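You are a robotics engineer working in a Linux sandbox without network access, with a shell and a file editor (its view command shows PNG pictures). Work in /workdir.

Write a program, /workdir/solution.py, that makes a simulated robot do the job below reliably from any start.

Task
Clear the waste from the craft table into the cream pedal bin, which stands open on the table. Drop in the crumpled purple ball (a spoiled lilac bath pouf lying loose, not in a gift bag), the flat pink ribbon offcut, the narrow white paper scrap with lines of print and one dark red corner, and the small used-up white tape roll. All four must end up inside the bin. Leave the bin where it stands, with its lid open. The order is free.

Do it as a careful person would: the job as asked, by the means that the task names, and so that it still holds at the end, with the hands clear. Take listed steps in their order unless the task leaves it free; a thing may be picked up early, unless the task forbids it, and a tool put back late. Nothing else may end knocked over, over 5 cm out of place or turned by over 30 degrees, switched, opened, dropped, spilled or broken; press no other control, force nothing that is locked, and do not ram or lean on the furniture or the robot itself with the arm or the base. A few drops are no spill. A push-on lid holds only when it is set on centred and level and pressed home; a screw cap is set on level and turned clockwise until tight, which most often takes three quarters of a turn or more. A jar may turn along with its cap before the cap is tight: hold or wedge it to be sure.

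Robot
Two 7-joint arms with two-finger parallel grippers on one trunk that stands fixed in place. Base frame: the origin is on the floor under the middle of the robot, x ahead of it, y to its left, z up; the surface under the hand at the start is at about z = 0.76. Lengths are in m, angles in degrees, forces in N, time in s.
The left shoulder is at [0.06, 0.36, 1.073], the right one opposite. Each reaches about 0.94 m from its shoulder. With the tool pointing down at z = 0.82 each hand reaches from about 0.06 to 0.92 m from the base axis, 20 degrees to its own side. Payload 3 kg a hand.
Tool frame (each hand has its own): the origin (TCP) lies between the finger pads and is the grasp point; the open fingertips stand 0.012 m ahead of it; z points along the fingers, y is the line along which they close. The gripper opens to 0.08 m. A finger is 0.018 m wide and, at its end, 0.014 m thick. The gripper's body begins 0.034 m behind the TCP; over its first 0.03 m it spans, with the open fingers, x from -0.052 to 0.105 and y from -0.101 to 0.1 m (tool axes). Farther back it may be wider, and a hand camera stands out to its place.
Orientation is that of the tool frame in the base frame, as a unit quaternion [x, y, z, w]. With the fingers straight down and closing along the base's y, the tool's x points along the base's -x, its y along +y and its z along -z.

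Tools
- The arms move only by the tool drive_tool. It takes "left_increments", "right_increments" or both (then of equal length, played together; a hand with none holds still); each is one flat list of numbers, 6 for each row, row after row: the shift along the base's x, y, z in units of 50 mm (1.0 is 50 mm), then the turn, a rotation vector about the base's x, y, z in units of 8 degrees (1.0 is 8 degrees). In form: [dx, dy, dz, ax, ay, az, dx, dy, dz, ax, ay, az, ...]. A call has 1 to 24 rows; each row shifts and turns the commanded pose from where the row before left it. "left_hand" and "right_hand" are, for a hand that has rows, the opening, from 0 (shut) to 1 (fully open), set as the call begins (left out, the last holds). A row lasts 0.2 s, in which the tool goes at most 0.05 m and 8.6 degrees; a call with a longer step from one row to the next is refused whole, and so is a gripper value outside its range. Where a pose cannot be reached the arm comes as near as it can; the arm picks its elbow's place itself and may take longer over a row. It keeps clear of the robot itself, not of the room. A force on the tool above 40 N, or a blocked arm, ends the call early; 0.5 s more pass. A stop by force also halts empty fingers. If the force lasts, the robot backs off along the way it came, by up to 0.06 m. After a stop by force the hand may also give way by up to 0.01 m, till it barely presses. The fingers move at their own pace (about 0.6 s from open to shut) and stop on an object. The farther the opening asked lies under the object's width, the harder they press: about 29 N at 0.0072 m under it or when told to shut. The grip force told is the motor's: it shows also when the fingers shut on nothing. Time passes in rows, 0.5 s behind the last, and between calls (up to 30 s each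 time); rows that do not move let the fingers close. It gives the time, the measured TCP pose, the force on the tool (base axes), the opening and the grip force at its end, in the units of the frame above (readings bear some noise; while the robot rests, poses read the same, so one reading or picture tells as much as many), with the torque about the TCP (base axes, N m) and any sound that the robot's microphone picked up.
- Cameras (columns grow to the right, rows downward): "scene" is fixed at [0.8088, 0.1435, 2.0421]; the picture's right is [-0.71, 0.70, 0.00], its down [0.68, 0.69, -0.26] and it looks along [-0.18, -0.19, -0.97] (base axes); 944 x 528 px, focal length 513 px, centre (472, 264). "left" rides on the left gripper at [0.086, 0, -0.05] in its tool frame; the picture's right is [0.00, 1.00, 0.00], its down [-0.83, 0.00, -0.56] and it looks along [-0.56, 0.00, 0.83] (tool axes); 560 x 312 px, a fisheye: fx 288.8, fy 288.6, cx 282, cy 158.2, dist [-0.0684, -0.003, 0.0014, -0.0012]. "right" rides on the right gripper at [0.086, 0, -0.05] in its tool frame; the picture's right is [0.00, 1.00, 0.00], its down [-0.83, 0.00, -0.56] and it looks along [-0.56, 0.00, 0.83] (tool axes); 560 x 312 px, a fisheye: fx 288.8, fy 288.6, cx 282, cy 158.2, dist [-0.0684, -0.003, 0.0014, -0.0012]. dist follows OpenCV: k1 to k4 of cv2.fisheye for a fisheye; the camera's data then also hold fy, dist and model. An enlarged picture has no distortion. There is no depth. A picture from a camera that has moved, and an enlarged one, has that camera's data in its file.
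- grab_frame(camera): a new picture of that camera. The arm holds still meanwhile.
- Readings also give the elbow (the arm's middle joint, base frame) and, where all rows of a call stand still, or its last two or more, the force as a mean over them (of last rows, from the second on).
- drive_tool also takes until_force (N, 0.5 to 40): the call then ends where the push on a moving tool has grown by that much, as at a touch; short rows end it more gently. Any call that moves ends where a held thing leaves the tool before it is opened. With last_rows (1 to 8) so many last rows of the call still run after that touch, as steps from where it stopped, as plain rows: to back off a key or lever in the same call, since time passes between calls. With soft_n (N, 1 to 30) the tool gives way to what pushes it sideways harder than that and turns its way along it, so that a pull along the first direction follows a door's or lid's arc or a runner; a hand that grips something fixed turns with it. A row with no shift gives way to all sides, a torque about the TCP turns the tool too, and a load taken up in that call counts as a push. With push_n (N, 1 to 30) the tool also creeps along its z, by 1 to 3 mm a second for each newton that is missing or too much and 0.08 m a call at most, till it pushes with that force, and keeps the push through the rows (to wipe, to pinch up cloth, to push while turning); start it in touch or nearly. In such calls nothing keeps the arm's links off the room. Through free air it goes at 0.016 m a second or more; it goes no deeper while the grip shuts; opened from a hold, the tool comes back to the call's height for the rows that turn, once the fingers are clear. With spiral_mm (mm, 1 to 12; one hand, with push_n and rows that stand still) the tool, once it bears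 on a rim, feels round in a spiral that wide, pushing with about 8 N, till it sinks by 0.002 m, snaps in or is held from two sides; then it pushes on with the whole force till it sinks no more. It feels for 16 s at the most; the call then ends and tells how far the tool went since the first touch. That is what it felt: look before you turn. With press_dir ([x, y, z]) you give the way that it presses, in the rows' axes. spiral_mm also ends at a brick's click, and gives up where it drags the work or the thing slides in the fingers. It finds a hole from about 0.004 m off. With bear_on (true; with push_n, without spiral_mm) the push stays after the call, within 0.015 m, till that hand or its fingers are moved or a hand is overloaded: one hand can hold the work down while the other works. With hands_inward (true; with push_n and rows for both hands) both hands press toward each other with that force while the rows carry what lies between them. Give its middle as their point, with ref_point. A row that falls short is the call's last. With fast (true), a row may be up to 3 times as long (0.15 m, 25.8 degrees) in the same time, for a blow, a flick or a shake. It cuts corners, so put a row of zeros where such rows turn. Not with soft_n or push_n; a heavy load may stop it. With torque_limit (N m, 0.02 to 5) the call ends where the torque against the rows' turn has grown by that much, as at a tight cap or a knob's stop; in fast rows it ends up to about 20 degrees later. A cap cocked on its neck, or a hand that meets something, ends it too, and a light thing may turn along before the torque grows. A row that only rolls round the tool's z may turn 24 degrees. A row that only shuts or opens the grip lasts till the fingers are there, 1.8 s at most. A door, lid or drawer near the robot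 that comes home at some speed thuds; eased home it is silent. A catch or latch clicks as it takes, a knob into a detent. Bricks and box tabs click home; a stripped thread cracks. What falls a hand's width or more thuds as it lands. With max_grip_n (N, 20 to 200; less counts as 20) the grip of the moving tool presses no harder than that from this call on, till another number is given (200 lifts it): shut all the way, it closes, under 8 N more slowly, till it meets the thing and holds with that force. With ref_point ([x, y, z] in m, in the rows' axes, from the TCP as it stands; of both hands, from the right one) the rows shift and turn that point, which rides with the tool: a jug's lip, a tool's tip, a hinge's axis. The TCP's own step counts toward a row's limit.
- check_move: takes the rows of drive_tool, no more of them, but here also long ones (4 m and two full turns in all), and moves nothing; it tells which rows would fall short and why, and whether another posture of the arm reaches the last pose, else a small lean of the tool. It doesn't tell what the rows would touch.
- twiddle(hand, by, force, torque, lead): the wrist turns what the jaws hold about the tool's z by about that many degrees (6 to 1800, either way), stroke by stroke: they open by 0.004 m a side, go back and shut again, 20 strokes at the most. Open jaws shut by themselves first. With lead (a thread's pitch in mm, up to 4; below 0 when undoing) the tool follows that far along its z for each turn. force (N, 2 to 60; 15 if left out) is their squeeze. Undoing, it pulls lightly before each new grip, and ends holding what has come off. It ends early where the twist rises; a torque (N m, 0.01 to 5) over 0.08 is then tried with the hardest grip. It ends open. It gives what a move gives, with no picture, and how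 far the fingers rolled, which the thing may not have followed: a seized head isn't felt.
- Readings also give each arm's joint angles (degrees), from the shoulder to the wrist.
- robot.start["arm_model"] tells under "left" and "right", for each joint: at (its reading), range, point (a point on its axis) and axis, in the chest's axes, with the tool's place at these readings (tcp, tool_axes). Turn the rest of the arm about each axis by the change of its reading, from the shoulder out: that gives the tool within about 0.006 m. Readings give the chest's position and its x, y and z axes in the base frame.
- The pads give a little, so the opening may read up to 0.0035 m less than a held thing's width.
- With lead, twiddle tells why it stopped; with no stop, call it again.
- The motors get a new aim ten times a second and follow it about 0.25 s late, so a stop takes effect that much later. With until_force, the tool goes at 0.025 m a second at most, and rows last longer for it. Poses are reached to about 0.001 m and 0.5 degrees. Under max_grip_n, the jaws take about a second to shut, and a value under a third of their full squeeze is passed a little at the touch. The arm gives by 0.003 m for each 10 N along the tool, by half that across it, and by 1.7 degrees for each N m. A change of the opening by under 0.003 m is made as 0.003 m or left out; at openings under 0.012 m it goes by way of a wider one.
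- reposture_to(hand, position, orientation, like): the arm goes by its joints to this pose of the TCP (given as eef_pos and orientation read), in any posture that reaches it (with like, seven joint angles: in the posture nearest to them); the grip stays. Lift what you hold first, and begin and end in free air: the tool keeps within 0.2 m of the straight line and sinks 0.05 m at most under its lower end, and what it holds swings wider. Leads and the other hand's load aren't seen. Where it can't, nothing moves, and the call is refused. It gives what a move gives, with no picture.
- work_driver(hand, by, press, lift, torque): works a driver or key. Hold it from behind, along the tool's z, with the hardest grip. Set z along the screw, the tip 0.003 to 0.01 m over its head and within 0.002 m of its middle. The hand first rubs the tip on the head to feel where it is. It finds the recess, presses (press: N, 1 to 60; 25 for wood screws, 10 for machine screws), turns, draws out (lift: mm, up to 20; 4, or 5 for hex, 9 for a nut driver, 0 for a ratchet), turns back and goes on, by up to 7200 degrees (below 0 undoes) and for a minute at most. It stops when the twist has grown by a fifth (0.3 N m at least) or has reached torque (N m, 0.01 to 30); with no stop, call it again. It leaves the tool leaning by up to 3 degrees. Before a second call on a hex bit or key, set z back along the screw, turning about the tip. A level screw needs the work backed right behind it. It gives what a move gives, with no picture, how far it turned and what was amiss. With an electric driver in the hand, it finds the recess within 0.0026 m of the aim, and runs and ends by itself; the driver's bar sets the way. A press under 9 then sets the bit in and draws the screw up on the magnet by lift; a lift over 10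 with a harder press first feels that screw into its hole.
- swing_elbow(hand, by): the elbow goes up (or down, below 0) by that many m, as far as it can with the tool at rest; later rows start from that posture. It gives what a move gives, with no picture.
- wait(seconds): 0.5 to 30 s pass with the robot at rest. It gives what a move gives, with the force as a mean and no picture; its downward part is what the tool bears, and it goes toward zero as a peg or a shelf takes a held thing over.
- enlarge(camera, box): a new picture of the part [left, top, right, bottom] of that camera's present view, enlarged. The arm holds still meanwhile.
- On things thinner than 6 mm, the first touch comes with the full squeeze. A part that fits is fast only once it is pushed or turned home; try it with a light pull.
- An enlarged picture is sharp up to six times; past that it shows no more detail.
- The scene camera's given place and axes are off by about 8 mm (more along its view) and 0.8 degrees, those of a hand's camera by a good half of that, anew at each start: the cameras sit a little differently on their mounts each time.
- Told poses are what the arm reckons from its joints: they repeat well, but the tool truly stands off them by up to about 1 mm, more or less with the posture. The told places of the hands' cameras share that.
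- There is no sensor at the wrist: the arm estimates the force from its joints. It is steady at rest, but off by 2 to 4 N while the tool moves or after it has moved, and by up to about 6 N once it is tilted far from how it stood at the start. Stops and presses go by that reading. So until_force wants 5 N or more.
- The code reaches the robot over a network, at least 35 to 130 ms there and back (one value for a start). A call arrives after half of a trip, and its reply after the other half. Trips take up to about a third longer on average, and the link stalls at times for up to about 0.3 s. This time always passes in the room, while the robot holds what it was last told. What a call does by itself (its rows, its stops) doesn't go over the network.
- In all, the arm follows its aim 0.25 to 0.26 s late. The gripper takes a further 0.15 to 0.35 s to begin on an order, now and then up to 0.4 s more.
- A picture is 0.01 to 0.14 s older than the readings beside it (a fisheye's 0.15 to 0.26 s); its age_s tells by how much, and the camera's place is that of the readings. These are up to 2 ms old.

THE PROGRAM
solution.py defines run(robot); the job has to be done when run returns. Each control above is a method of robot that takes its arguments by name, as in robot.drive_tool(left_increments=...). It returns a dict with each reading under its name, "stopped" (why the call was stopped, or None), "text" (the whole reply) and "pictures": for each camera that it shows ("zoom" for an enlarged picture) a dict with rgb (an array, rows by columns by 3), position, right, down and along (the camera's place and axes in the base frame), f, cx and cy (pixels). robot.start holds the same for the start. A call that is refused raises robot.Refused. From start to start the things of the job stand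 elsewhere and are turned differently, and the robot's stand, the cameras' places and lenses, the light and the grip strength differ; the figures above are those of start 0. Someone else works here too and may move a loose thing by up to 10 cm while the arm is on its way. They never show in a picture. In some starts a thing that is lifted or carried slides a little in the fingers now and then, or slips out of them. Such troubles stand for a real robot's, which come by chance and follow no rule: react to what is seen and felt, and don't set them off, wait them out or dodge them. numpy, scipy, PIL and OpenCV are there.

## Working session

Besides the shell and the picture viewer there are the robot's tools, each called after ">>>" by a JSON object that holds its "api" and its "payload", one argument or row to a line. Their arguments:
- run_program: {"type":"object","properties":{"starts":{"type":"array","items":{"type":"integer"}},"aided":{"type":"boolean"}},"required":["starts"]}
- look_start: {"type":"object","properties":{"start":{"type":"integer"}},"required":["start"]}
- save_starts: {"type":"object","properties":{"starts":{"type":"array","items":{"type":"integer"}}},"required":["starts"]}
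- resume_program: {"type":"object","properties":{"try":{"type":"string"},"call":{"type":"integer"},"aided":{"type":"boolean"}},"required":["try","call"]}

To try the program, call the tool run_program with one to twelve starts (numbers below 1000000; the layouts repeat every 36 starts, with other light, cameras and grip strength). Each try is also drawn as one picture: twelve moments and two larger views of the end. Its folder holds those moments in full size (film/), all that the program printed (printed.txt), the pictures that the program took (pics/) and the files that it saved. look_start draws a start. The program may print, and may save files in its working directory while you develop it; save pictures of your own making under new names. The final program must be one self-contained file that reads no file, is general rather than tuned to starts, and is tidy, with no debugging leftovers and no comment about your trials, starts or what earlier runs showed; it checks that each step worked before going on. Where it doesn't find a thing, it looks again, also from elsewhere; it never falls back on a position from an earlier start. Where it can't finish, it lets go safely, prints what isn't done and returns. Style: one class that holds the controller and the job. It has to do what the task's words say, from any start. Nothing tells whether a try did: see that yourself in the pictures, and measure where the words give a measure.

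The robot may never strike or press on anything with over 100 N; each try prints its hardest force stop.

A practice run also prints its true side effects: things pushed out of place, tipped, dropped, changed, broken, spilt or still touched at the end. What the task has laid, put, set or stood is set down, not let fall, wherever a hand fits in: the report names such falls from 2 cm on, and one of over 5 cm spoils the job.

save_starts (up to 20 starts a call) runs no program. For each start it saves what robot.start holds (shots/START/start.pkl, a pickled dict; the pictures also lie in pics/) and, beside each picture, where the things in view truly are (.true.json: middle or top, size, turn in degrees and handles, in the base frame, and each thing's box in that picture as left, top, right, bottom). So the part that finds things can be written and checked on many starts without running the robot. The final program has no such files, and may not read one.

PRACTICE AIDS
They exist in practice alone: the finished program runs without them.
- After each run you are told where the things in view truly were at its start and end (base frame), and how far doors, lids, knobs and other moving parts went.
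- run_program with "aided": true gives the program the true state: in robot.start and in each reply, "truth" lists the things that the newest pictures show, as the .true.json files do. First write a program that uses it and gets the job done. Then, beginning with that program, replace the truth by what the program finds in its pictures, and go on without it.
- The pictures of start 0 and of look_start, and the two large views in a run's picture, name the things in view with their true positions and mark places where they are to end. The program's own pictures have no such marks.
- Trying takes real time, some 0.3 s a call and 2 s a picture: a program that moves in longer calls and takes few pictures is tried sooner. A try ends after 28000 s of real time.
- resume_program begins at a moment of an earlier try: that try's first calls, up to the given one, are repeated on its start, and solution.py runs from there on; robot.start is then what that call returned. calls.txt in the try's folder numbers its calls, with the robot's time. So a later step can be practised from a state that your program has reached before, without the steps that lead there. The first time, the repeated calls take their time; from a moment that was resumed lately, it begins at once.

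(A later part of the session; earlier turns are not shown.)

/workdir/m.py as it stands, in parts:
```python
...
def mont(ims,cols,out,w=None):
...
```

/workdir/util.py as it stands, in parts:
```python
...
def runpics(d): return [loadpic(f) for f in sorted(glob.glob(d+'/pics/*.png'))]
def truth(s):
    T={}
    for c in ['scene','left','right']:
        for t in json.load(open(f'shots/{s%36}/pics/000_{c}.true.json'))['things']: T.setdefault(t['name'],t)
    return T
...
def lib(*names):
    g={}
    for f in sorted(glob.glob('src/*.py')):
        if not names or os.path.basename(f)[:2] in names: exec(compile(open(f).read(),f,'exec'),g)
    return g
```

View /workdir/v/a.png

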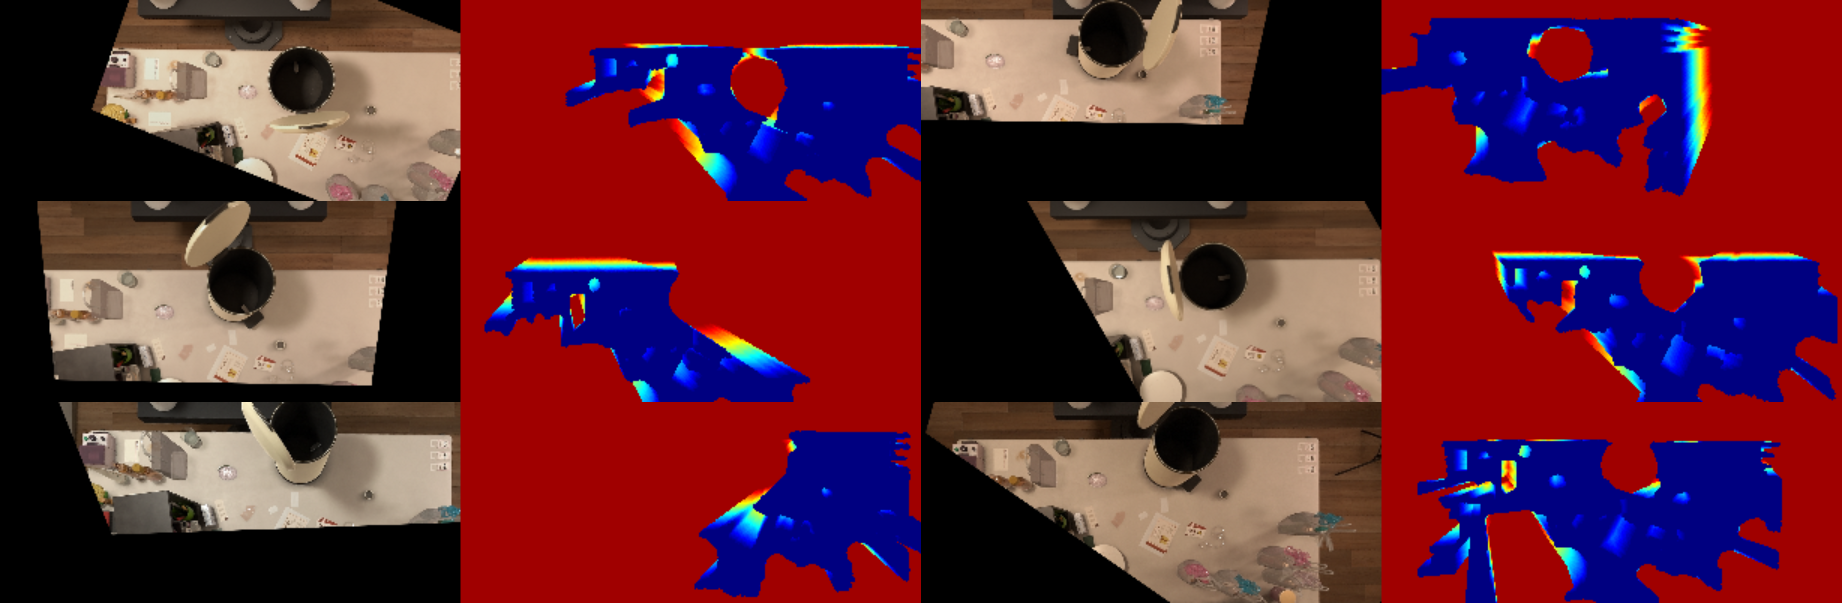

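```bash
cd /workdir && ls && wc -l src/*.py && cat src/00_head.py src/05_const.py src/10_kin.py
```

```text
base.py
collect.py
core0.py
hand.py
kin0.py
m.py
mont.py
pics
runs
shots
solution.py
src
start0
t.py
t2.py
t3.py
tab.py
util.py
v
    6 src/00_head.py
    8 src/05_const.py
  122 src/10_kin.py
   76 src/20_cam.py
   80 src/30_bin.py
   61 src/40_table.py
  353 total
"""Clears four pieces of waste from a craft table into the open pedal bin."""
import cv2
import numpy as np
from scipy import ndimage, optimize
from scipy.spatial.transform import Rotation

TABLE_Z = 0.76
BIN_RADIUS, RIM_Z = 0.125, 1.107
LID_RADIUS, LID_OFFSET, LID_Z, LID_LEAN = 0.14, 0.148, 1.23, np.radians(4)
LID_PROFILE = ((-0.015, 0.124), (-0.003, 0.124), (0.011, 0.095), (0.025, 0.04))   # depth, radius

CLUTTER_HEIGHT = 0.35       # what isn't seen to be lower is taken to be as tall as the bin
MAP_LOW, MAP_HIGH, MAP_CELL = (0.1, -1.15), (1.1, 1.15), 0.0075

# ---------------------------------------------------------------- arm model
# The right arm in modified DH form; the left arm is its mirror image in y.
HANDS = ("right", "left")
MIRROR = {"right": np.array([1.0, 1, 1]), "left": np.array([1.0, -1, 1])}
SHOULDER = np.array([0.06, -0.36, 1.073])
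LINK_A = [0, 0, 0, 0.0825, -0.0825, 0, 0.088]
LINK_D = [0, 0, 0.316, 0, 0.384, 0, 0]
LINK_TWIST = np.radians([0, -90, 90, 90, -90, 90, 90])
WRIST_TO_TCP = 0.207
JOINT_SIGN = np.array([1, 1, 1, -1, 1, -1, 1])
JOINT_ZERO = np.array([0, 0, 0, 0, 0, 180, 0])
JOINT_LOW = np.array([-150.0, -90, -150, 31, -150, -20, -199])
JOINT_HIGH = np.array([150.0, 90, 150, 160, 150, 168, 109])
JOINT_LEVER = np.array([0.6, 0.6, 0.4, 0.45, 0.2, 0.25, 0.12]) * np.pi / 180   # m per degree
CAMERA_PLACE = np.array([0.086, 0, -0.05])
CAMERA_AXES = np.array([[0, -0.827, -0.5623], [1, 0, 0], [0, -0.5623, 0.827]])

# Spheres that cover an arm: link (7 is the tool), x, y, z, radius.
SPHERES = np.array(
    [(1, 0, 0, 0.03, 0.06), (1, 0, 0, 0.08, 0.06), (1, 0, -0.07, 0.03, 0.06),
     (1, 0, -0.12, 0, 0.06), (1, 0, -0.17, 0, 0.06), (2, 0, 0, -0.1, 0.06),
     (2, 0.02, 0.02, -0.055, 0.06), (2, 0.08, 0.06, 0, 0.055), (2, 0.08, 0.02, 0, 0.055),
     (3, 0, 0, 0.02, 0.055), (3, 0, 0, 0.06, 0.055), (3, -0.045, 0.04, 0.03, 0.058),
     (3, -0.08, 0.095, 0, 0.06), (3, -0.08, 0.06, 0, 0.055), (4, 0, 0, -0.22, 0.06),
     (4, 0, 0.03, -0.18, 0.052), (4, 0, 0.068, -0.14, 0.04), (4, 0, 0.082, -0.1, 0.038),
     (4, 0, 0.088, -0.06, 0.04), (4, 0, 0.05, 0, 0.055), (4, 0, 0.08, 0, 0.052),
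     (5, 0, 0, 0.005, 0.055), (5, 0.045, 0.02, 0, 0.052), (5, 0.088, 0.04, 0, 0.048),
     (5, 0.088, -0.01, 0, 0.048), (7, 0, 0, -0.165, 0.047), (7, 0, 0, -0.13, 0.047),
     (7, -0.035, -0.035, -0.125, 0.03), (7, -0.056, -0.056, -0.122, 0.024),
     (7, 0.005, 0.085, -0.112, 0.026), (7, 0.09, 0, -0.064, 0.025), (7, 0.055, 0, -0.07, 0.016)]
    + [(7, 0, y, -0.088, 0.031) for y in np.linspace(-0.072, 0.072, 5)]
    + [(7, 0, y, -0.058, 0.025) for y in np.linspace(-0.078, 0.078, 7)]
    + [(7, 0, y, -0.046, 0.015) for y in (-0.088, 0.088)]
    + [(7, -0.042, y, z, 0.013) for y in (-0.008, 0.008) for z in (-0.054, -0.074)]
    + [(7, 0, y, -0.022, 0.014) for y in (-0.052, 0, 0.052)]
    + [(7, 0, y, 0.002, 0.012) for y in (-0.046, 0, 0.046)]
    + [(7, 0, 0, 0.012, 0.05)])
RADII = SPHERES[:, 4]
FINGERS = slice(-7, -1)
LOAD = -1


def link_frames(joints):
    """Axes (n, 8, 3, 3) and origins (n, 8, 3) of the right arm's links and tool."""
    q = np.radians(np.atleast_2d(joints) * JOINT_SIGN + JOINT_ZERO)
    axes, origins = np.empty((len(q), 8, 3, 3)), np.empty((len(q), 8, 3))
    x, y, z = (np.tile(e, (len(q), 1)) for e in np.eye(3))
    p = np.tile(SHOULDER, (len(q), 1))
    for i in range(7):
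        c, s = np.cos(LINK_TWIST[i]), np.sin(LINK_TWIST[i])
        y, z = c * y + s * z, c * z - s * y
        p = p + LINK_A[i] * x + LINK_D[i] * z
        c, s = np.cos(q[:, i, None]), np.sin(q[:, i, None])
        x, y = c * x + s * y, c * y - s * x
        axes[:, i], origins[:, i] = np.stack([x, y, z], 2), p
    axes[:, 7], origins[:, 7] = np.stack([-x, -y, z], 2), p + WRIST_TO_TCP * z
    return axes, origins


def tool_pose(hand, joints):
    axes, origins = link_frames(joints)
    mirror = MIRROR[hand]
    return origins[:, 7] * mirror, axes[:, 7] * mirror[:, None] * mirror


def sphere_centres(hand, joints):
    axes, origins = link_frames(joints)
    parts = [origins[:, k, None] + SPHERES[SPHERES[:, 0] == k, 1:4] @ axes[:, k].transpose(0, 2, 1)
             for k in (1, 2, 3, 4, 5, 7)]
    return np.concatenate(parts, 1) * MIRROR[hand]


def solve_joints(hand, positions, tool_axes, seeds, steps=30):
    """Damped least squares for many tool poses at once: the joints, and which got there."""
    mirror = MIRROR[hand]
    positions, tool_axes = positions * mirror, tool_axes * mirror[:, None] * mirror
    joints = np.clip(seeds, JOINT_LOW, JOINT_HIGH)
    for step in range(steps + 1):
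        axes, origins = link_frames(joints)
        turn = tool_axes @ axes[:, 7].transpose(0, 2, 1)
        sine = (turn - turn.transpose(0, 2, 1))[:, [2, 0, 1], [1, 2, 0]] / 2
        size = np.linalg.norm(sine, axis=1) + 1e-12
        angle = np.arctan2(size, (np.trace(turn, axis1=1, axis2=2) - 1) / 2)
        error = np.hstack([positions - origins[:, 7], 0.25 * sine * (angle / size)[:, None]])
        if step == steps:
            return joints, np.linalg.norm(error, axis=1) < 0.001
        pivots = axes[:, :7, :, 2] * JOINT_SIGN[:, None]
        jacobian = np.concatenate([np.cross(pivots, origins[:, 7:] - origins[:, :7]),
                                   0.25 * pivots], 2)
        jacobian[(joints <= JOINT_LOW) | (joints >= JOINT_HIGH)] *= 0.3
        normal = jacobian.transpose(0, 2, 1) @ jacobian + 2e-4 * np.eye(6)
        change = np.degrees(jacobian @ np.linalg.solve(normal, error[..., None]))[..., 0]
        change /= np.maximum(1, np.abs(change).max(1, keepdims=True) / 25)
        joints = np.clip(joints + change, JOINT_LOW, JOINT_HIGH)


def posture_seeds(hand, positions, tool_axes, swings):
    """First guesses for solve_joints, with the elbow swung sideways by `swings` degrees."""
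    mirror = MIRROR[hand]
    wrist = (positions - WRIST_TO_TCP * tool_axes[:, :, 2]) * mirror - SHOULDER
    heading = np.degrees(np.arctan2(wrist[:, 1], wrist[:, 0]))
    yaw = np.degrees(np.arctan2(-tool_axes[:, 0, 1] * mirror[1], tool_axes[:, 1, 1]))
    seeds = np.tile([0.0, 30, 0, 85, 0, 70, 0], (len(positions), 1))
    seeds[:, 0] = heading + swings
    seeds[:, 2] = -1.3 * swings
    seeds[:, 4] = 0.6 * swings
    seeds[:, 6] = (heading - yaw + 225) % 360 - 225
    return seeds


def downward_axes(yaw, lean=0.0, roll=0.0):
    """Tool axes with the fingers down and the camera looking toward `yaw`.

    `lean` swings the fingers that way about their closing line, `roll` swings them sideways.
    """
    turn = Rotation.from_euler("ZYX", [yaw, -lean, roll], degrees=True)
    return turn.as_matrix() @ np.diag([-1.0, 1, -1])


def joint_travel(a, b):
    return np.linalg.norm((a - b) * JOINT_LEVER, axis=-1)
```

```bash
cd /workdir && cat src/20_cam.py src/30_bin.py src/40_table.py util.py base.py collect.py m.py
```

```text
# ------------------------------------------------------------------ cameras
def camera_axes(picture):
    return np.array([picture["right"], picture["down"], picture["along"]], float)


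def project(picture, points):
    """Columns and rows at which base-frame points show; far outside if they lie behind."""
    local = (points - picture["position"]) @ camera_axes(picture).T
    x, y, z = local[..., 0], local[..., 1], local[..., 2]
    if picture.get("model") == "fisheye":
        radius = np.hypot(x, y) + 1e-9
        angle = np.arctan2(radius, z)
        scale = angle * np.polyval([*picture["dist"][::-1], 1], angle ** 2) / radius
    else:
        scale = 1 / np.maximum(z, 1e-6)
    column = picture["cx"] + picture["f"] * x * scale
    row = picture["cy"] + picture.get("fy", picture["f"]) * y * scale
    return (np.where(z > 0.01, column, -1e4).astype(np.float32),
            np.where(z > 0.01, row, -1e4).astype(np.float32))


def pixel_rays(picture, columns, rows):
    """Unit rays in the base frame through the given pixels."""
    x = (np.asarray(columns) - picture["cx"]) / picture["f"]
    y = (np.asarray(rows) - picture["cy"]) / picture.get("fy", picture["f"])
    z = np.ones_like(x)
    if picture.get("model") == "fisheye":
        angle = bent = np.hypot(x, y) + 1e-9
        for _ in range(6):
            angle = bent / np.polyval([*picture["dist"][::-1], 1], angle ** 2)
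        z = bent / np.tan(angle)
    rays = np.stack([x, y, z], -1) @ camera_axes(picture)
    return rays / np.linalg.norm(rays, axis=-1, keepdims=True)


def meet_level(picture, rays, height):
    """Where rays from the camera meet the level plane at `height`."""
    reach = (height - picture["position"][2]) / np.minimum(rays[..., 2:], -1e-3)
    return picture["position"] + rays * reach


def sample(picture, image, points, smooth=True):
    """Values of `image` where a 2-D array of points shows in the picture; 0 outside it."""
    mode = cv2.INTER_LINEAR if smooth else cv2.INTER_NEAREST
    return cv2.remap(image, *project(picture, points), mode)


def blur(image, sigma):
    return cv2.GaussianBlur(image.astype(np.float32), (0, 0), sigma)


def grow(mask, radius):
    """The mask widened by `radius` pixels, or narrowed if that is negative."""
    disc = cv2.getStructuringElement(cv2.MORPH_ELLIPSE, (2 * abs(radius) + 1,) * 2)
    return (cv2.dilate if radius > 0 else cv2.erode)(mask.astype(np.uint8), disc) > 0


def tones(rgb):
    """Log brightness, redness and blueness: shade changes mostly the first."""
    red, green, blue = np.moveaxis(np.log(rgb.astype(np.float32) + 8), -1, 0)
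    return np.dstack([(red + green + blue) / 3, red - green, blue - green])


def level_grid(low, high, cell, height):
    """Points of a level grid; the first index runs along x, the second along y."""
    x, y = np.meshgrid(np.arange(low[0], high[0], cell), np.arange(low[1], high[1], cell),
                       indexing="ij")
    return np.dstack([x, y, np.full_like(x, height)])


def plan_view(picture, grid):
    """The picture as it lies on a level grid, and which cells it covers."""
    inside = np.zeros(picture["rgb"].shape[:2], np.uint8)
    inside[2:-2, 2:-2] = 1
    return sample(picture, picture["rgb"], grid), sample(picture, inside, grid, False) > 0

# ---------------------------------------------------------------------- bin
def find_rim(picture, low, high):
    """Score and middle of the best dark mouth within a thin bright ring, at the rim's height."""
    cell = 0.003
    grid = level_grid(np.subtract(low, 0.14), np.add(high, 0.14), cell, RIM_Z)
    rgb, covered = plan_view(picture, grid)
    light = tones(blur(rgb, 0.5))[..., 0]
    table = np.percentile(tones(picture["rgb"][::4, ::4])[..., 0], 80)
    radius = np.hypot(*np.mgrid[-46:47, -46:47]) * cell

    def ring_mean(image, inner, outer):
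        ring = ((radius >= inner) & (radius < outer)).astype(np.float32)
        return cv2.filter2D((image * covered).astype(np.float32), -1, ring / ring.sum(),
                            borderType=cv2.BORDER_CONSTANT)

    dark = np.clip((table - light - 0.7) / 0.7, 0, 1)
    line = np.clip((light - blur(light, 2.0)) / 0.25, -1, 1)
    score = (ring_mean(line, 0.118, 0.1225) - ring_mean(line, 0.110, 0.115)) / 2
    score *= np.minimum(ring_mean(dark, 0, 0.1), ring_mean(dark, 0.1, 0.113))
    score = blur(score, 0.6)
    best = np.unravel_index(score.argmax(), score.shape)
    return float(score[best]), grid[best][:2]


def lid_axes(azimuth):
    """The open lid's outward normal and its sideways and upward directions."""
    out = np.array([np.cos(azimuth), np.sin(azimuth), 0])
    up = np.array([0, 0, 1.0])
    lean_c, lean_s = np.cos(LID_LEAN), np.sin(LID_LEAN)
    return np.array([lean_c * out - lean_s * up, np.cross(up, out), lean_s * out + lean_c * up])


def lid_middle(centre, azimuth):
    return np.array([centre[0] + LID_OFFSET * np.cos(azimuth),
                     centre[1] + LID_OFFSET * np.sin(azimuth), LID_Z])


def lid_outline(picture, centre, azimuth):
    """The outline of the open lid in the picture, as an array of pixel positions."""
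    turn = np.radians(np.arange(0, 360, 10))
    shell = np.array([(side, radius * np.cos(a), radius * np.sin(a))
                      for side, radius in LID_PROFILE for a in turn])
    pixels = project(picture, lid_middle(centre, azimuth) + shell @ lid_axes(azimuth))
    return cv2.convexHull(np.stack(pixels, 1))[:, 0]


def find_lid(picture, centre):
    """Score and azimuth of the open lid: a plain bright shape with a dark handle on top."""
    image = tones(blur(picture["rgb"], 1.0)) * np.float32([1, 3, 3])
    light = image[..., 0]
    dark = np.clip((np.percentile(light, 80) - light - 0.6) / 0.4, 0, 1).astype(np.float32)
    handle = np.array([(-0.013, across, 0.141) for across in np.linspace(-0.03, 0.03, 9)])
    pixel = picture["f"] / (picture["position"][2] - LID_Z)

    def read(values, places):
        return cv2.remap(values, places[None].astype(np.float32), None, cv2.INTER_LINEAR,
                         borderMode=cv2.BORDER_REPLICATE)[0]

    scores = []
    for azimuth in np.radians(np.arange(360)):
        outline = lid_outline(picture, centre, azimuth)
        outline = np.vstack([outline, outline[:1]])
        run = np.r_[0, np.cumsum(np.linalg.norm(np.diff(outline, axis=0), axis=1))]
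        along = np.linspace(0, run[-1], 80, endpoint=False)
        edge = np.stack([np.interp(along, run, outline[:, k]) for k in (0, 1)], 1)
        normal = (np.roll(edge, -1, 0) - np.roll(edge, 1, 0))[:, ::-1] * [1, -1]
        normal *= 0.006 * pixel / np.linalg.norm(normal, axis=1, keepdims=True)
        step = np.linalg.norm(read(image, edge + normal) - read(image, edge - normal), axis=1)
        contrast = np.clip(step / 0.15, 0, 1) * (1 - read(dark, edge - normal))
        grip = np.stack(project(picture, lid_middle(centre, azimuth) + handle @ lid_axes(azimuth)), 1)
        scores.append(contrast.mean() + 0.3 * read(dark, grip).mean())
    radii, turn = np.meshgrid(np.arange(0.111, 0.129, 0.001), np.radians(np.arange(360)))
    ring = np.dstack([centre[0] + radii * np.cos(turn), centre[1] + radii * np.sin(turn),
                      np.full_like(radii, RIM_Z)])
    across = sample(picture, tones(picture["rgb"])[..., 0], ring)
    ridge = np.minimum(across[:, 3:-3] - across[:, :-6], across[:, 3:-3] - across[:, 6:]).max(1)
    hinge = 1 - ndimage.uniform_filter1d(np.clip(ridge / 0.2, 0, 1), 31, mode="wrap")
    scores = ndimage.gaussian_filter1d(np.array(scores) + 0.4 * hinge, 1.5, mode="wrap")
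    return float(scores.max()), np.radians(scores.argmax()), scores

# -------------------------------------------------------------------- table
def smooth_regions(picture, covered):
    """Labels of the picture's regions that hold no sharp edge."""
    image = tones(picture["rgb"])
    fine, coarse = blur(image, 1.3), blur(image, 4.0)
    slopes = [cv2.Sobel(part, -1, dx, 1 - dx) / 8 for part in (fine, fine - coarse) for dx in (0, 1)]
    edge = np.minimum(np.hypot(*slopes[:2]), 1.5 * np.hypot(*slopes[2:]))
    bright = fine[..., 0] > np.percentile(fine[..., 0], 60)
    grain = np.median(edge[bright], axis=0)
    limit = np.maximum(3.5 * grain, [0.008, 0.004, 0.004])
    smooth = grow((edge < limit).all(2) & (picture["rgb"].min(2) < 250) & ~covered, -2)
    return cv2.connectedComponents(smooth.astype(np.uint8), connectivity=4)[1]


def bin_mask(picture, centre, azimuth):
    """The pixels that the bin and its lid may cover."""
    rows, columns = np.indices(picture["rgb"].shape[:2])[:, ::4, ::4]
    rays = pixel_rays(picture, columns, rows)
    steps = np.arange(0.05, 1.5, 0.015)[:, None]
    points = picture["position"] + rays[:, :, None] * steps
    hit = (bin_distance(points, centre, azimuth) < 0.015) & (points[..., 2] > TABLE_Z)
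    return cv2.resize(hit.any(2).astype(np.uint8), picture["rgb"].shape[1::-1],
                      interpolation=cv2.INTER_NEAREST) > 0


def bin_distance(points, centre, azimuth):
    """Distance of points from the bin's body, its pedal and its open lid."""
    def slab(*excess):
        return (np.sqrt(sum(np.maximum(e, 0) ** 2 for e in excess))
                + np.minimum(np.maximum.reduce(excess), 0))

    x, y, z = points[..., 0] - centre[0], points[..., 1] - centre[1], points[..., 2]
    body = slab(np.hypot(x, y) - BIN_RADIUS, z - RIM_Z)
    out, across = x * np.cos(azimuth) + y * np.sin(azimuth), y * np.cos(azimuth) - x * np.sin(azimuth)
    pedal = slab(np.abs(out + 0.14) - 0.035, np.abs(across) - 0.045, z - TABLE_Z - 0.055)
    local = (points - lid_middle(centre, azimuth)) @ lid_axes(azimuth).T
    lid = slab(np.abs(local[..., 0] - 0.004) - 0.021,
               np.hypot(local[..., 1], local[..., 2]) - LID_RADIUS)
    return np.minimum(np.minimum(body, pedal), lid)


def bare_table(picture, covered, expected):
    """Pixels of bare table: the smooth region that best fills the `expected` pixels."""
    labels = smooth_regions(picture, covered)
    hits = np.bincount(labels[expected], minlength=labels.max() + 1)
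    hits[0] = 0
    region = labels == hits.argmax()
    if hits.max() < 0.01 * labels.size or hits.max() < 0.4 * region.sum():
        return np.zeros_like(covered)
    return grow(region, 4)


def column_heights(picture, bare, grid):
    """How tall a thing standing on each cell could be without hiding any bare table."""
    heights = np.zeros(grid.shape[:2], np.float32)
    rising = np.ones(grid.shape[:2], bool)
    for height in np.arange(0, CLUTTER_HEIGHT, MAP_CELL):
        rising &= sample(picture, bare.astype(np.uint8), grid + [0, 0, height], False) == 0
        heights[rising] = height + MAP_CELL
    return heights

import json,glob,cv2,pickle,numpy as np,os,re
from m import mont
def loadpic(f):
    c=json.load(open(f[:-3]+'json'))
    c={k:(np.array(v) if isinstance(v,list) else v) for k,v in c.items()}
    c['rgb']=cv2.imread(f)[...,::-1].copy(); c['file']=f
    return c
def runpics(d): return [loadpic(f) for f in sorted(glob.glob(d+'/pics/*.png'))]
def truth(s):
    T={}
    for c in ['scene','left','right']:
        for t in json.load(open(f'shots/{s%36}/pics/000_{c}.true.json'))['things']: T.setdefault(t['name'],t)
    return T
def start(s): return pickle.load(open(f'shots/{s}/start.pkl','rb'))
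def lib(*names):
    g={}
    for f in sorted(glob.glob('src/*.py')):
        if not names or os.path.basename(f)[:2] in names: exec(compile(open(f).read(),f,'exec'),g)
    return g
import numpy as np, cv2
from scipy.spatial.transform import Rotation as Rot
def Rdown(yaw,tilt=0):
    # yaw: heading of -tool x ; tilt>0 leans the fingers along that heading
    return Rot.from_euler('z',yaw,degrees=True)*Rot.from_euler('y',-tilt,degrees=True)*Rot.from_quat([0,1,0,0])
class B:
    def __init__(s,robot):
        s.r=robot; s.last=robot.start; s.truth={}
        s.note(robot.start)
    def note(s,r):
        if 'left_eef_pos' in r: s.last=r
        for t in r.get('truth',[]) or []:
            s.truth[t['name']]=t
        return r
    def pose(s,h): return np.array(s.last[h+'_eef_pos']),Rot.from_quat(s.last[h+'_orientation'])
    def move(s,h,p,R=None,grip=None,step=0.04,**kw):
        p0,R0=s.pose(h)
        if R is None: R=R0
        d=np.array(p)-p0; w=(R*R0.inv()).as_rotvec(degrees=True)
        n=int(max(1,np.ceil(np.linalg.norm(d)/step),np.ceil(np.linalg.norm(w)/7.5)))
        row=list(d/n/0.05)+list(w/n/8)
        while n>0:
            k=min(n,24); n-=k
            a={h+'_increments':[float(x) for x in row*k]}
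            if grip is not None: a[h+'_hand']=grip
            r=s.note(s.r.drive_tool(**a,**kw))
            if r['stopped']: break
        s.show(h,r,'move')
        return r
    def still(s,h,n,grip=None,**kw):
        a={h+'_increments':[0.0]*6*n}
        if grip is not None: a[h+'_hand']=grip
        r=s.note(s.r.drive_tool(**a,**kw)); s.show(h,r,'still'); return r
    def show(s,h,r,tag):
        print(tag,'t',r['t'],r[h+'_eef_pos'],'F',r[h+'_contact_force'],'gap',r[h+'_finger_gap'],'gf',r[h+'_grasp_force'],'q',r[h+'_joint angles'],'stop',r['stopped'],list(r.get('pictures',{})))
    def grab(s,c):
        return s.note(s.r.grab_frame(camera=c))
    def zoom(s,p,hw=60):
        P=s.r.start['pictures']['scene']
        v=np.array(p)-P['position']
        u=P['cx']+P['f']*(v@P['right'])/(v@P['along']); w=P['cy']+P['f']*(v@P['down'])/(v@P['along'])
        u=np.clip(u,hw,944-hw); w=np.clip(w,hw*0.56,528-hw*0.56)
        return s.note(s.r.enlarge(camera='scene',box=[int(u-hw),int(w-hw*0.56),int(u+hw),int(w+hw*0.56)]))
def run(robot):
    import time
    last=[robot.start]
    def go(h,j):
        p,R=tool_pose(h,j); t0=last[0]['t']
        try:
            r=robot.reposture_to(hand=h,position=p[0].tolist(),orientation=Rotation.from_matrix(R[0]).as_quat().tolist(),like=[float(x) for x in j])
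        except robot.Refused as e:
            print('refused',e); return
        last[0]=r
        if 0: print(h,np.round(j),'dt',round(r['t']-t0,1),'err',np.round(np.array(r[h+'_joint angles'])-j,1),r['stopped'])
    a={}
    for h in HANDS:
        dz=max(0,1.41-robot.start[h+'_eef_pos'][2]); a[h+'_increments']=[0,0,dz/3/0.05,0,0,0]*3
    last[0]=robot.drive_tool(**a)
    park=np.array([-80.,-30,0,80,0,130,0])
    for h in HANDS: go(h,park)
    robot.grab_frame(camera='scene')
    P=robot.start['pictures']['scene']
    for t in robot.start['truth']:
        if t['name'] in ('packed bath pouf','paper scrap','ribbon offcut','tape roll'):
            u,v=project(P,np.array(t['centre'])); hw=0.16*P['f']/1.3
            u=float(np.clip(u,hw*1.4,944-hw*1.4)); v=float(np.clip(v,hw*.8,528-hw*.8))
            robot.enlarge(camera='scene',box=[int(u-hw*1.4),int(v-hw*.8),int(u+hw*1.4),int(v+hw*.8)])
    for h in HANDS:
        for j1 in (-45,-5,35):
            go(h,np.array([j1,5.,0,50,0,135,j1])); robot.grab_frame(camera=h)
            for x in (30,250):
                robot.enlarge(camera=h,box=[x,10,x+280,290])
        go(h,park)
import cv2,sys,numpy as np
def mont(ims,cols,out,w=None):
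    H=max(i.shape[0] for i in ims);W=max(i.shape[1] for i in ims)
    rows=(len(ims)+cols-1)//cols
    M=np.zeros((rows*H,cols*W,3),np.uint8)
    for k,i in enumerate(ims):
        if i.ndim==2: i=cv2.cvtColor(i,cv2.COLOR_GRAY2BGR)
        M[k//cols*H:k//cols*H+i.shape[0],k%cols*W:k%cols*W+i.shape[1]]=i
    if w: M=cv2.resize(M,(w,int(M.shape[0]*w/M.shape[1])),interpolation=cv2.INTER_AREA)
    cv2.imwrite(out,M)
if __name__=='__main__':
    mont([cv2.imread(f) for f in sys.argv[4:]],int(sys.argv[2]),sys.argv[1],int(sys.argv[3]) or None)
```

View /workdir/start0/pics/000_scene.png

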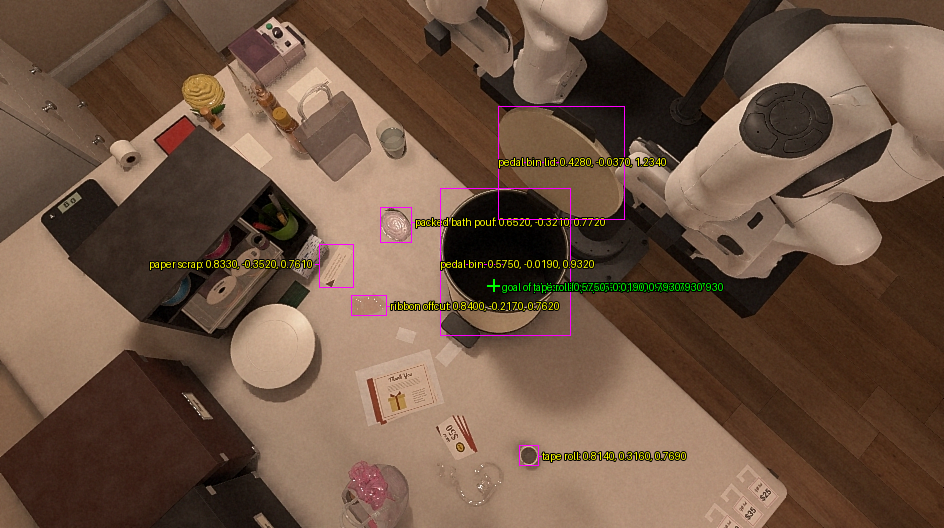

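```bash
cd /workdir && ls runs && ls runs/008_start27/pics | head -80 | tr '\n' ' ' && cat t3.py && python3 - <<'E'
from util import *
import numpy as np
for s in range(36):
    T=truth(s)
    def c(n):
        return np.round(T[n]['centre'][:2],2) if n in T else None
    lid=T.get('pedal bin lid'); b=T['pedal bin']
    az=np.degrees(np.arctan2(lid['centre'][1]-b['centre'][1],lid['centre'][0]-b['centre'][0]))
    print(s,'bin',c('pedal bin'),int(az),'pouf',c('packed bath pouf'),'paper',c('paper scrap'),'rib',c('ribbon offcut'),'tape',c('tape roll'))
print(truth(0))
E
```

```text
003_start3
004_start3
005_start3
006_start3
007_start14
007_start18
007_start27
008_start1
008_start14
008_start18
008_start27
008_start31
008_start8
000_left.json 000_left.png 000_right.json 000_right.png 000_scene.json 000_scene.png 005_scene.json 005_scene.png 006_zoom.json 006_zoom.png 007_zoom.json 007_zoom.png 008_zoom.json 008_zoom.png 009_zoom.json 009_zoom.png 011_right.json 011_right.png 012_zoom.json 012_zoom.png 013_zoom.json 013_zoom.png 016_right.json 016_right.png 017_zoom.json 017_zoom.png 018_zoom.json 018_zoom.png 020_right.json 020_right.png 021_zoom.json 021_zoom.png 022_zoom.json 022_zoom.png 026_left.json 026_left.png 027_zoom.json 027_zoom.png 028_zoom.json 028_zoom.png 030_left.json 030_left.png 031_zoom.json 031_zoom.png 032_zoom.json 032_zoom.png 035_left.json 035_left.png 036_zoom.json 036_zoom.png 037_zoom.json 037_zoom.png from util import *
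globals().update(lib())
import time
ims=[]
for s in [27,18,14,31,1,8]:
    P=runpics(f'runs/008_start{s}'); sc=P[3]
    _,c=find_rim(sc,(0.2,-0.8),(0.9,0.8)); az=find_lid(sc,c)[1]
    grid=level_grid(MAP_LOW,MAP_HIGH,MAP_CELL,TABLE_Z)
    def ground(p):
        r,cc=np.indices(p['rgb'].shape[:2]); return meet_level(p,pixel_rays(p,cc,r),TABLE_Z)
    g=ground(sc); l=tones(sc['rgb'])[...,0]
    bare=bare_table(sc,bin_mask(sc,c,az),(np.hypot(g[...,0]-c[0],g[...,1]-c[1])<0.6)&(l>np.percentile(l,60)))
    H=np.full(grid.shape[:2],CLUTTER_HEIGHT,np.float32); t=time.time()
    for p in P[8:]:
        if 'zoom' not in p['file']: continue
        exp=sample(sc,bare.astype(np.uint8),ground(p),False)>0
        b=bare_table(p,bin_mask(p,c,az),exp)
        H=np.minimum(H,column_heights(p,b,grid))
    print(time.time()-t)
    o=plan_view(sc,grid)[0][...,::-1]
    ims.append(cv2.resize(np.hstack([o,cv2.applyColorMap((H/0.36*255).astype(np.uint8),cv2.COLORMAP_JET)]),None,fx=1.5,fy=1.5))
mont(ims,2,'v/a.png')
0 bin [ 0.57 -0.02] -173 pouf [ 0.65 -0.32] paper [ 0.83 -0.35] rib [ 0.84 -0.22] tape [0.81 0.32]
1 bin [0.38 0.34] -51 pouf [ 0.45 -0.02] paper [ 0.63 -0.05] rib [0.64 0.08] tape [0.55 0.68]
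2 bin [0.43 0.05] -158 pouf [ 0.45 -0.32] paper [ 0.63 -0.35] rib [ 0.64 -0.22] tape [0.68 0.4 ]
3 bin [0.54 0.  ] 93 pouf [ 0.55 -0.32] paper [ 0.73 -0.35] rib [ 0.74 -0.22] tape [0.69 0.22]
4 bin [ 0.57 -0.15] 74 pouf [ 0.6  -0.47] paper [ 0.78 -0.5 ] rib [ 0.79 -0.37] tape [0.71 0.09]
5 bin [0.59 0.1 ] 98 pouf [ 0.6  -0.27] paper [ 0.78 -0.3 ] rib [ 0.79 -0.17] tape [0.74 0.3 ]
6 bin [ 0.43 -0.05] 30 pouf [ 0.5  -0.37] paper [ 0.68 -0.4 ] rib [ 0.69 -0.27] tape [0.58 0.43]
7 bin [0.41 0.13] -84 pouf [ 0.5  -0.27] paper [ 0.68 -0.3 ] rib [ 0.69 -0.17] tape [0.7  0.37]
8 bin [0.42 0.08] -134 pouf [ 0.5  -0.27] paper [ 0.68 -0.3 ] rib [ 0.69 -0.17] tape [0.57 0.36]
9 bin [0.41 0.06] -106 pouf [ 0.5  -0.37] paper [ 0.68 -0.4 ] rib [ 0.69 -0.27] tape [0.67 0.35]
10 bin [0.38 0.24] -112 pouf [ 0.45 -0.02] paper [ 0.63 -0.05] rib [0.64 0.08] tape [0.54 0.57]
11 bin [ 0.56 -0.04] 103 pouf [ 0.6  -0.37] paper [ 0.78 -0.4 ] rib [ 0.79 -0.27] tape [0.81 0.32]
12 bin [0.58 0.06] 61 pouf [ 0.6  -0.37] paper [ 0.78 -0.4 ] rib [ 0.79 -0.27] tape [0.72 0.37]
13 bin [0.53 0.09] 96 pouf [ 0.55 -0.22] paper [ 0.73 -0.25] rib [ 0.74 -0.12] tape [0.67 0.48]
14 bin [0.57 0.02] -141 pouf [ 0.65 -0.32] paper [ 0.83 -0.35] rib [ 0.84 -0.22] tape [0.81 0.25]
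15 bin [0.39 0.09] -70 pouf [ 0.45 -0.22] paper [ 0.63 -0.25] rib [ 0.64 -0.12] tape [0.6  0.32]
16 bin [0.55 0.11] -80 pouf [ 0.6  -0.27] paper [ 0.78 -0.3 ] rib [ 0.79 -0.17] tape [0.76 0.36]
17 bin [0.39 0.28] -30 pouf [ 0.45 -0.02] paper [ 0.63 -0.05] rib [0.64 0.08] tape [0.52 0.61]
18 bin [ 0.36 -0.24] 76 pouf [ 0.4  -0.77] paper [ 0.58 -0.8 ] rib [ 0.59 -0.67] tape [ 0.47 -0.05]
19 bin [0.5  0.03] 101 pouf [ 0.6  -0.27] paper [ 0.78 -0.3 ] rib [ 0.79 -0.17] tape [0.79 0.34]
20 bin [0.46 0.04] 59 pouf [ 0.55 -0.32] paper [ 0.73 -0.35] rib [ 0.74 -0.22] tape [0.64 0.38]
21 bin [ 0.49 -0.01] 92 pouf [ 0.55 -0.32] paper [ 0.73 -0.35] rib [ 0.74 -0.22] tape [0.73 0.32]
22 bin [0.38 0.13] -81 pouf [ 0.45 -0.22] paper [ 0.63 -0.25] rib [ 0.64 -0.12] tape [0.6  0.39]
23 bin [0.43 0.07] 16 pouf [ 0.5  -0.27] paper [ 0.68 -0.3 ] rib [ 0.69 -0.17] tape [0.72 0.42]
24 bin [0.58 0.08] 165 pouf [ 0.65 -0.32] paper [ 0.83 -0.35] rib [ 0.84 -0.22] tape [0.82 0.4 ]
25 bin [ 0.56 -0.03] 178 pouf [ 0.6  -0.37] paper [ 0.78 -0.4 ] rib [ 0.79 -0.27] tape [0.7  0.24]
26 bin [0.44 0.02] 66 pouf [ 0.45 -0.42] paper [ 0.63 -0.45] rib [ 0.64 -0.32] tape [0.62 0.3 ]
27 bin [0.52 0.33] 8 pouf [0.55 0.08] paper [0.73 0.05] rib [0.74 0.18] tape [0.63 0.69]
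28 bin [0.37 0.03] -99 pouf [ 0.45 -0.32] paper [ 0.63 -0.35] rib [ 0.64 -0.22] tape [0.57 0.4 ]
29 bin [0.5  0.26] 68 pouf [ 0.55 -0.07] paper [ 0.73 -0.1 ] rib [0.74 0.03] tape [0.77 0.64]
30 bin [0.49 0.03] -124 pouf [ 0.55 -0.32] paper [ 0.73 -0.35] rib [ 0.74 -0.22] tape [0.73 0.43]
31 bin [0.49 0.28] -81 pouf [0.6  0.03] paper [ 0.78 -0.  ] rib [0.79 0.13] tape [0.7  0.65]
32 bin [0.4  0.02] -108 pouf [ 0.45 -0.42] paper [ 0.63 -0.45] rib [ 0.64 -0.32] tape [0.55 0.22]
33 bin [0.47 0.19] 61 pouf [ 0.5  -0.07] paper [ 0.68 -0.1 ] rib [0.69 0.03] tape [0.72 0.6 ]
34 bin [0.5  0.13] 61 pouf [ 0.55 -0.12] paper [ 0.73 -0.15] rib [ 0.74 -0.02] tape [0.64 0.66]
35 bin [0.48 0.01] 46 pouf [ 0.55 -0.32] paper [ 0.73 -0.35] rib [ 0.74 -0.22] tape [0.71 0.32]
{'packed bath pouf': {'name': 'packed bath pouf', 'centre': [0.652, -0.321, 0.772], 'size': [0.07, 0.024, 0.096], 'yaw': 0.0, 'tilt': 93, 'foot_top_z': [0.752, 0.792], 'box': [380, 207, 411, 242]}, 'pedal bin': {'name': 'pedal bin', 'centre': [0.575, -0.019, 0.932], 'size': [0.25, 0.25, 0.345], 'yaw': 97.0, 'tilt': 0, 'foot_top_z': [0.76, 1.105], 'box': [440, 188, 570, 335]}, 'paper scrap': {'name': 'paper scrap', 'centre': [0.833, -0.352, 0.761], 'corners': [[0.891, -0.354, 0.76], [0.879, -0.316, 0.76], [0.774, -0.35, 0.76], [0.786, -0.388, 0.76]], 'top_z': 0.761, 'own_corners': [[0.879, -0.316, 0.76], [0.774, -0.35, 0.76], [0.786, -0.388, 0.76], [0.891, -0.354, 0.76]], 'lies_open': 1.0, 'box': [319, 244, 353, 287]}, 'ribbon offcut': {'name': 'ribbon offcut', 'centre': [0.84, -0.217, 0.762], 'corners': [[0.889, -0.226, 0.77], [0.807, -0.185, 0.766], [0.812, -0.229, 0.764], [0.857, -0.257, 0.769]], 'top_z': 0.77, 'box': [351, 295, 386, 315]}, 'tape roll': {'name': 'tape roll', 'centre': [0.814, 0.316, 0.769], 'size': [0.043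, 0.043, 0.019], 'yaw': -55.0, 'tilt': 0, 'foot_top_z': [0.76, 0.779], 'box': [519, 445, 538, 465]}, 'pedal bin lid': {'name': 'pedal bin lid', 'centre': [0.428, -0.037, 1.234], 'handles': [[0.431, -0.036, 1.37]], 'moves': 'turns', 'axis': [0.12, -0.99, 0.0], 'pivot': [0.451, -0.034, 1.109], 'now': 94.0, 'shut_open': [0.0, 94.0], 'box': [498, 106, 624, 219]}}
```

```bash
cd /workdir && python3 - <<'E'
from util import *
globals().update(lib())
ims=[]
for s in [27,18,14,31,1,8]:
    P=runpics(f'runs/008_start{s}'); sc=P[3]
    ims.append(sc['rgb'][...,::-1])
mont(ims,2,'v/a.png',1800)
ims=[]
for s in [27,18,14]:
    P=runpics(f'runs/008_start{s}')
    for p in P[4:8]: ims.append(p['rgb'][...,::-1]); print(p['rgb'].shape,p['f'])
mont(ims,4,'v/b.png',1900)
E
```

```text
(528, 944, 3) 2678.3
(528, 944, 3) 2678.3
(528, 944, 3) 2678.3
(528, 944, 3) 2699.3
(528, 944, 3) 2697.0
(528, 944, 3) 2697.0
(528, 944, 3) 2697.0
(528, 944, 3) 2697.0
(528, 944, 3) 2678.2
(528, 944, 3) 2678.2
(528, 944, 3) 2678.2
(528, 944, 3) 2678.2
```

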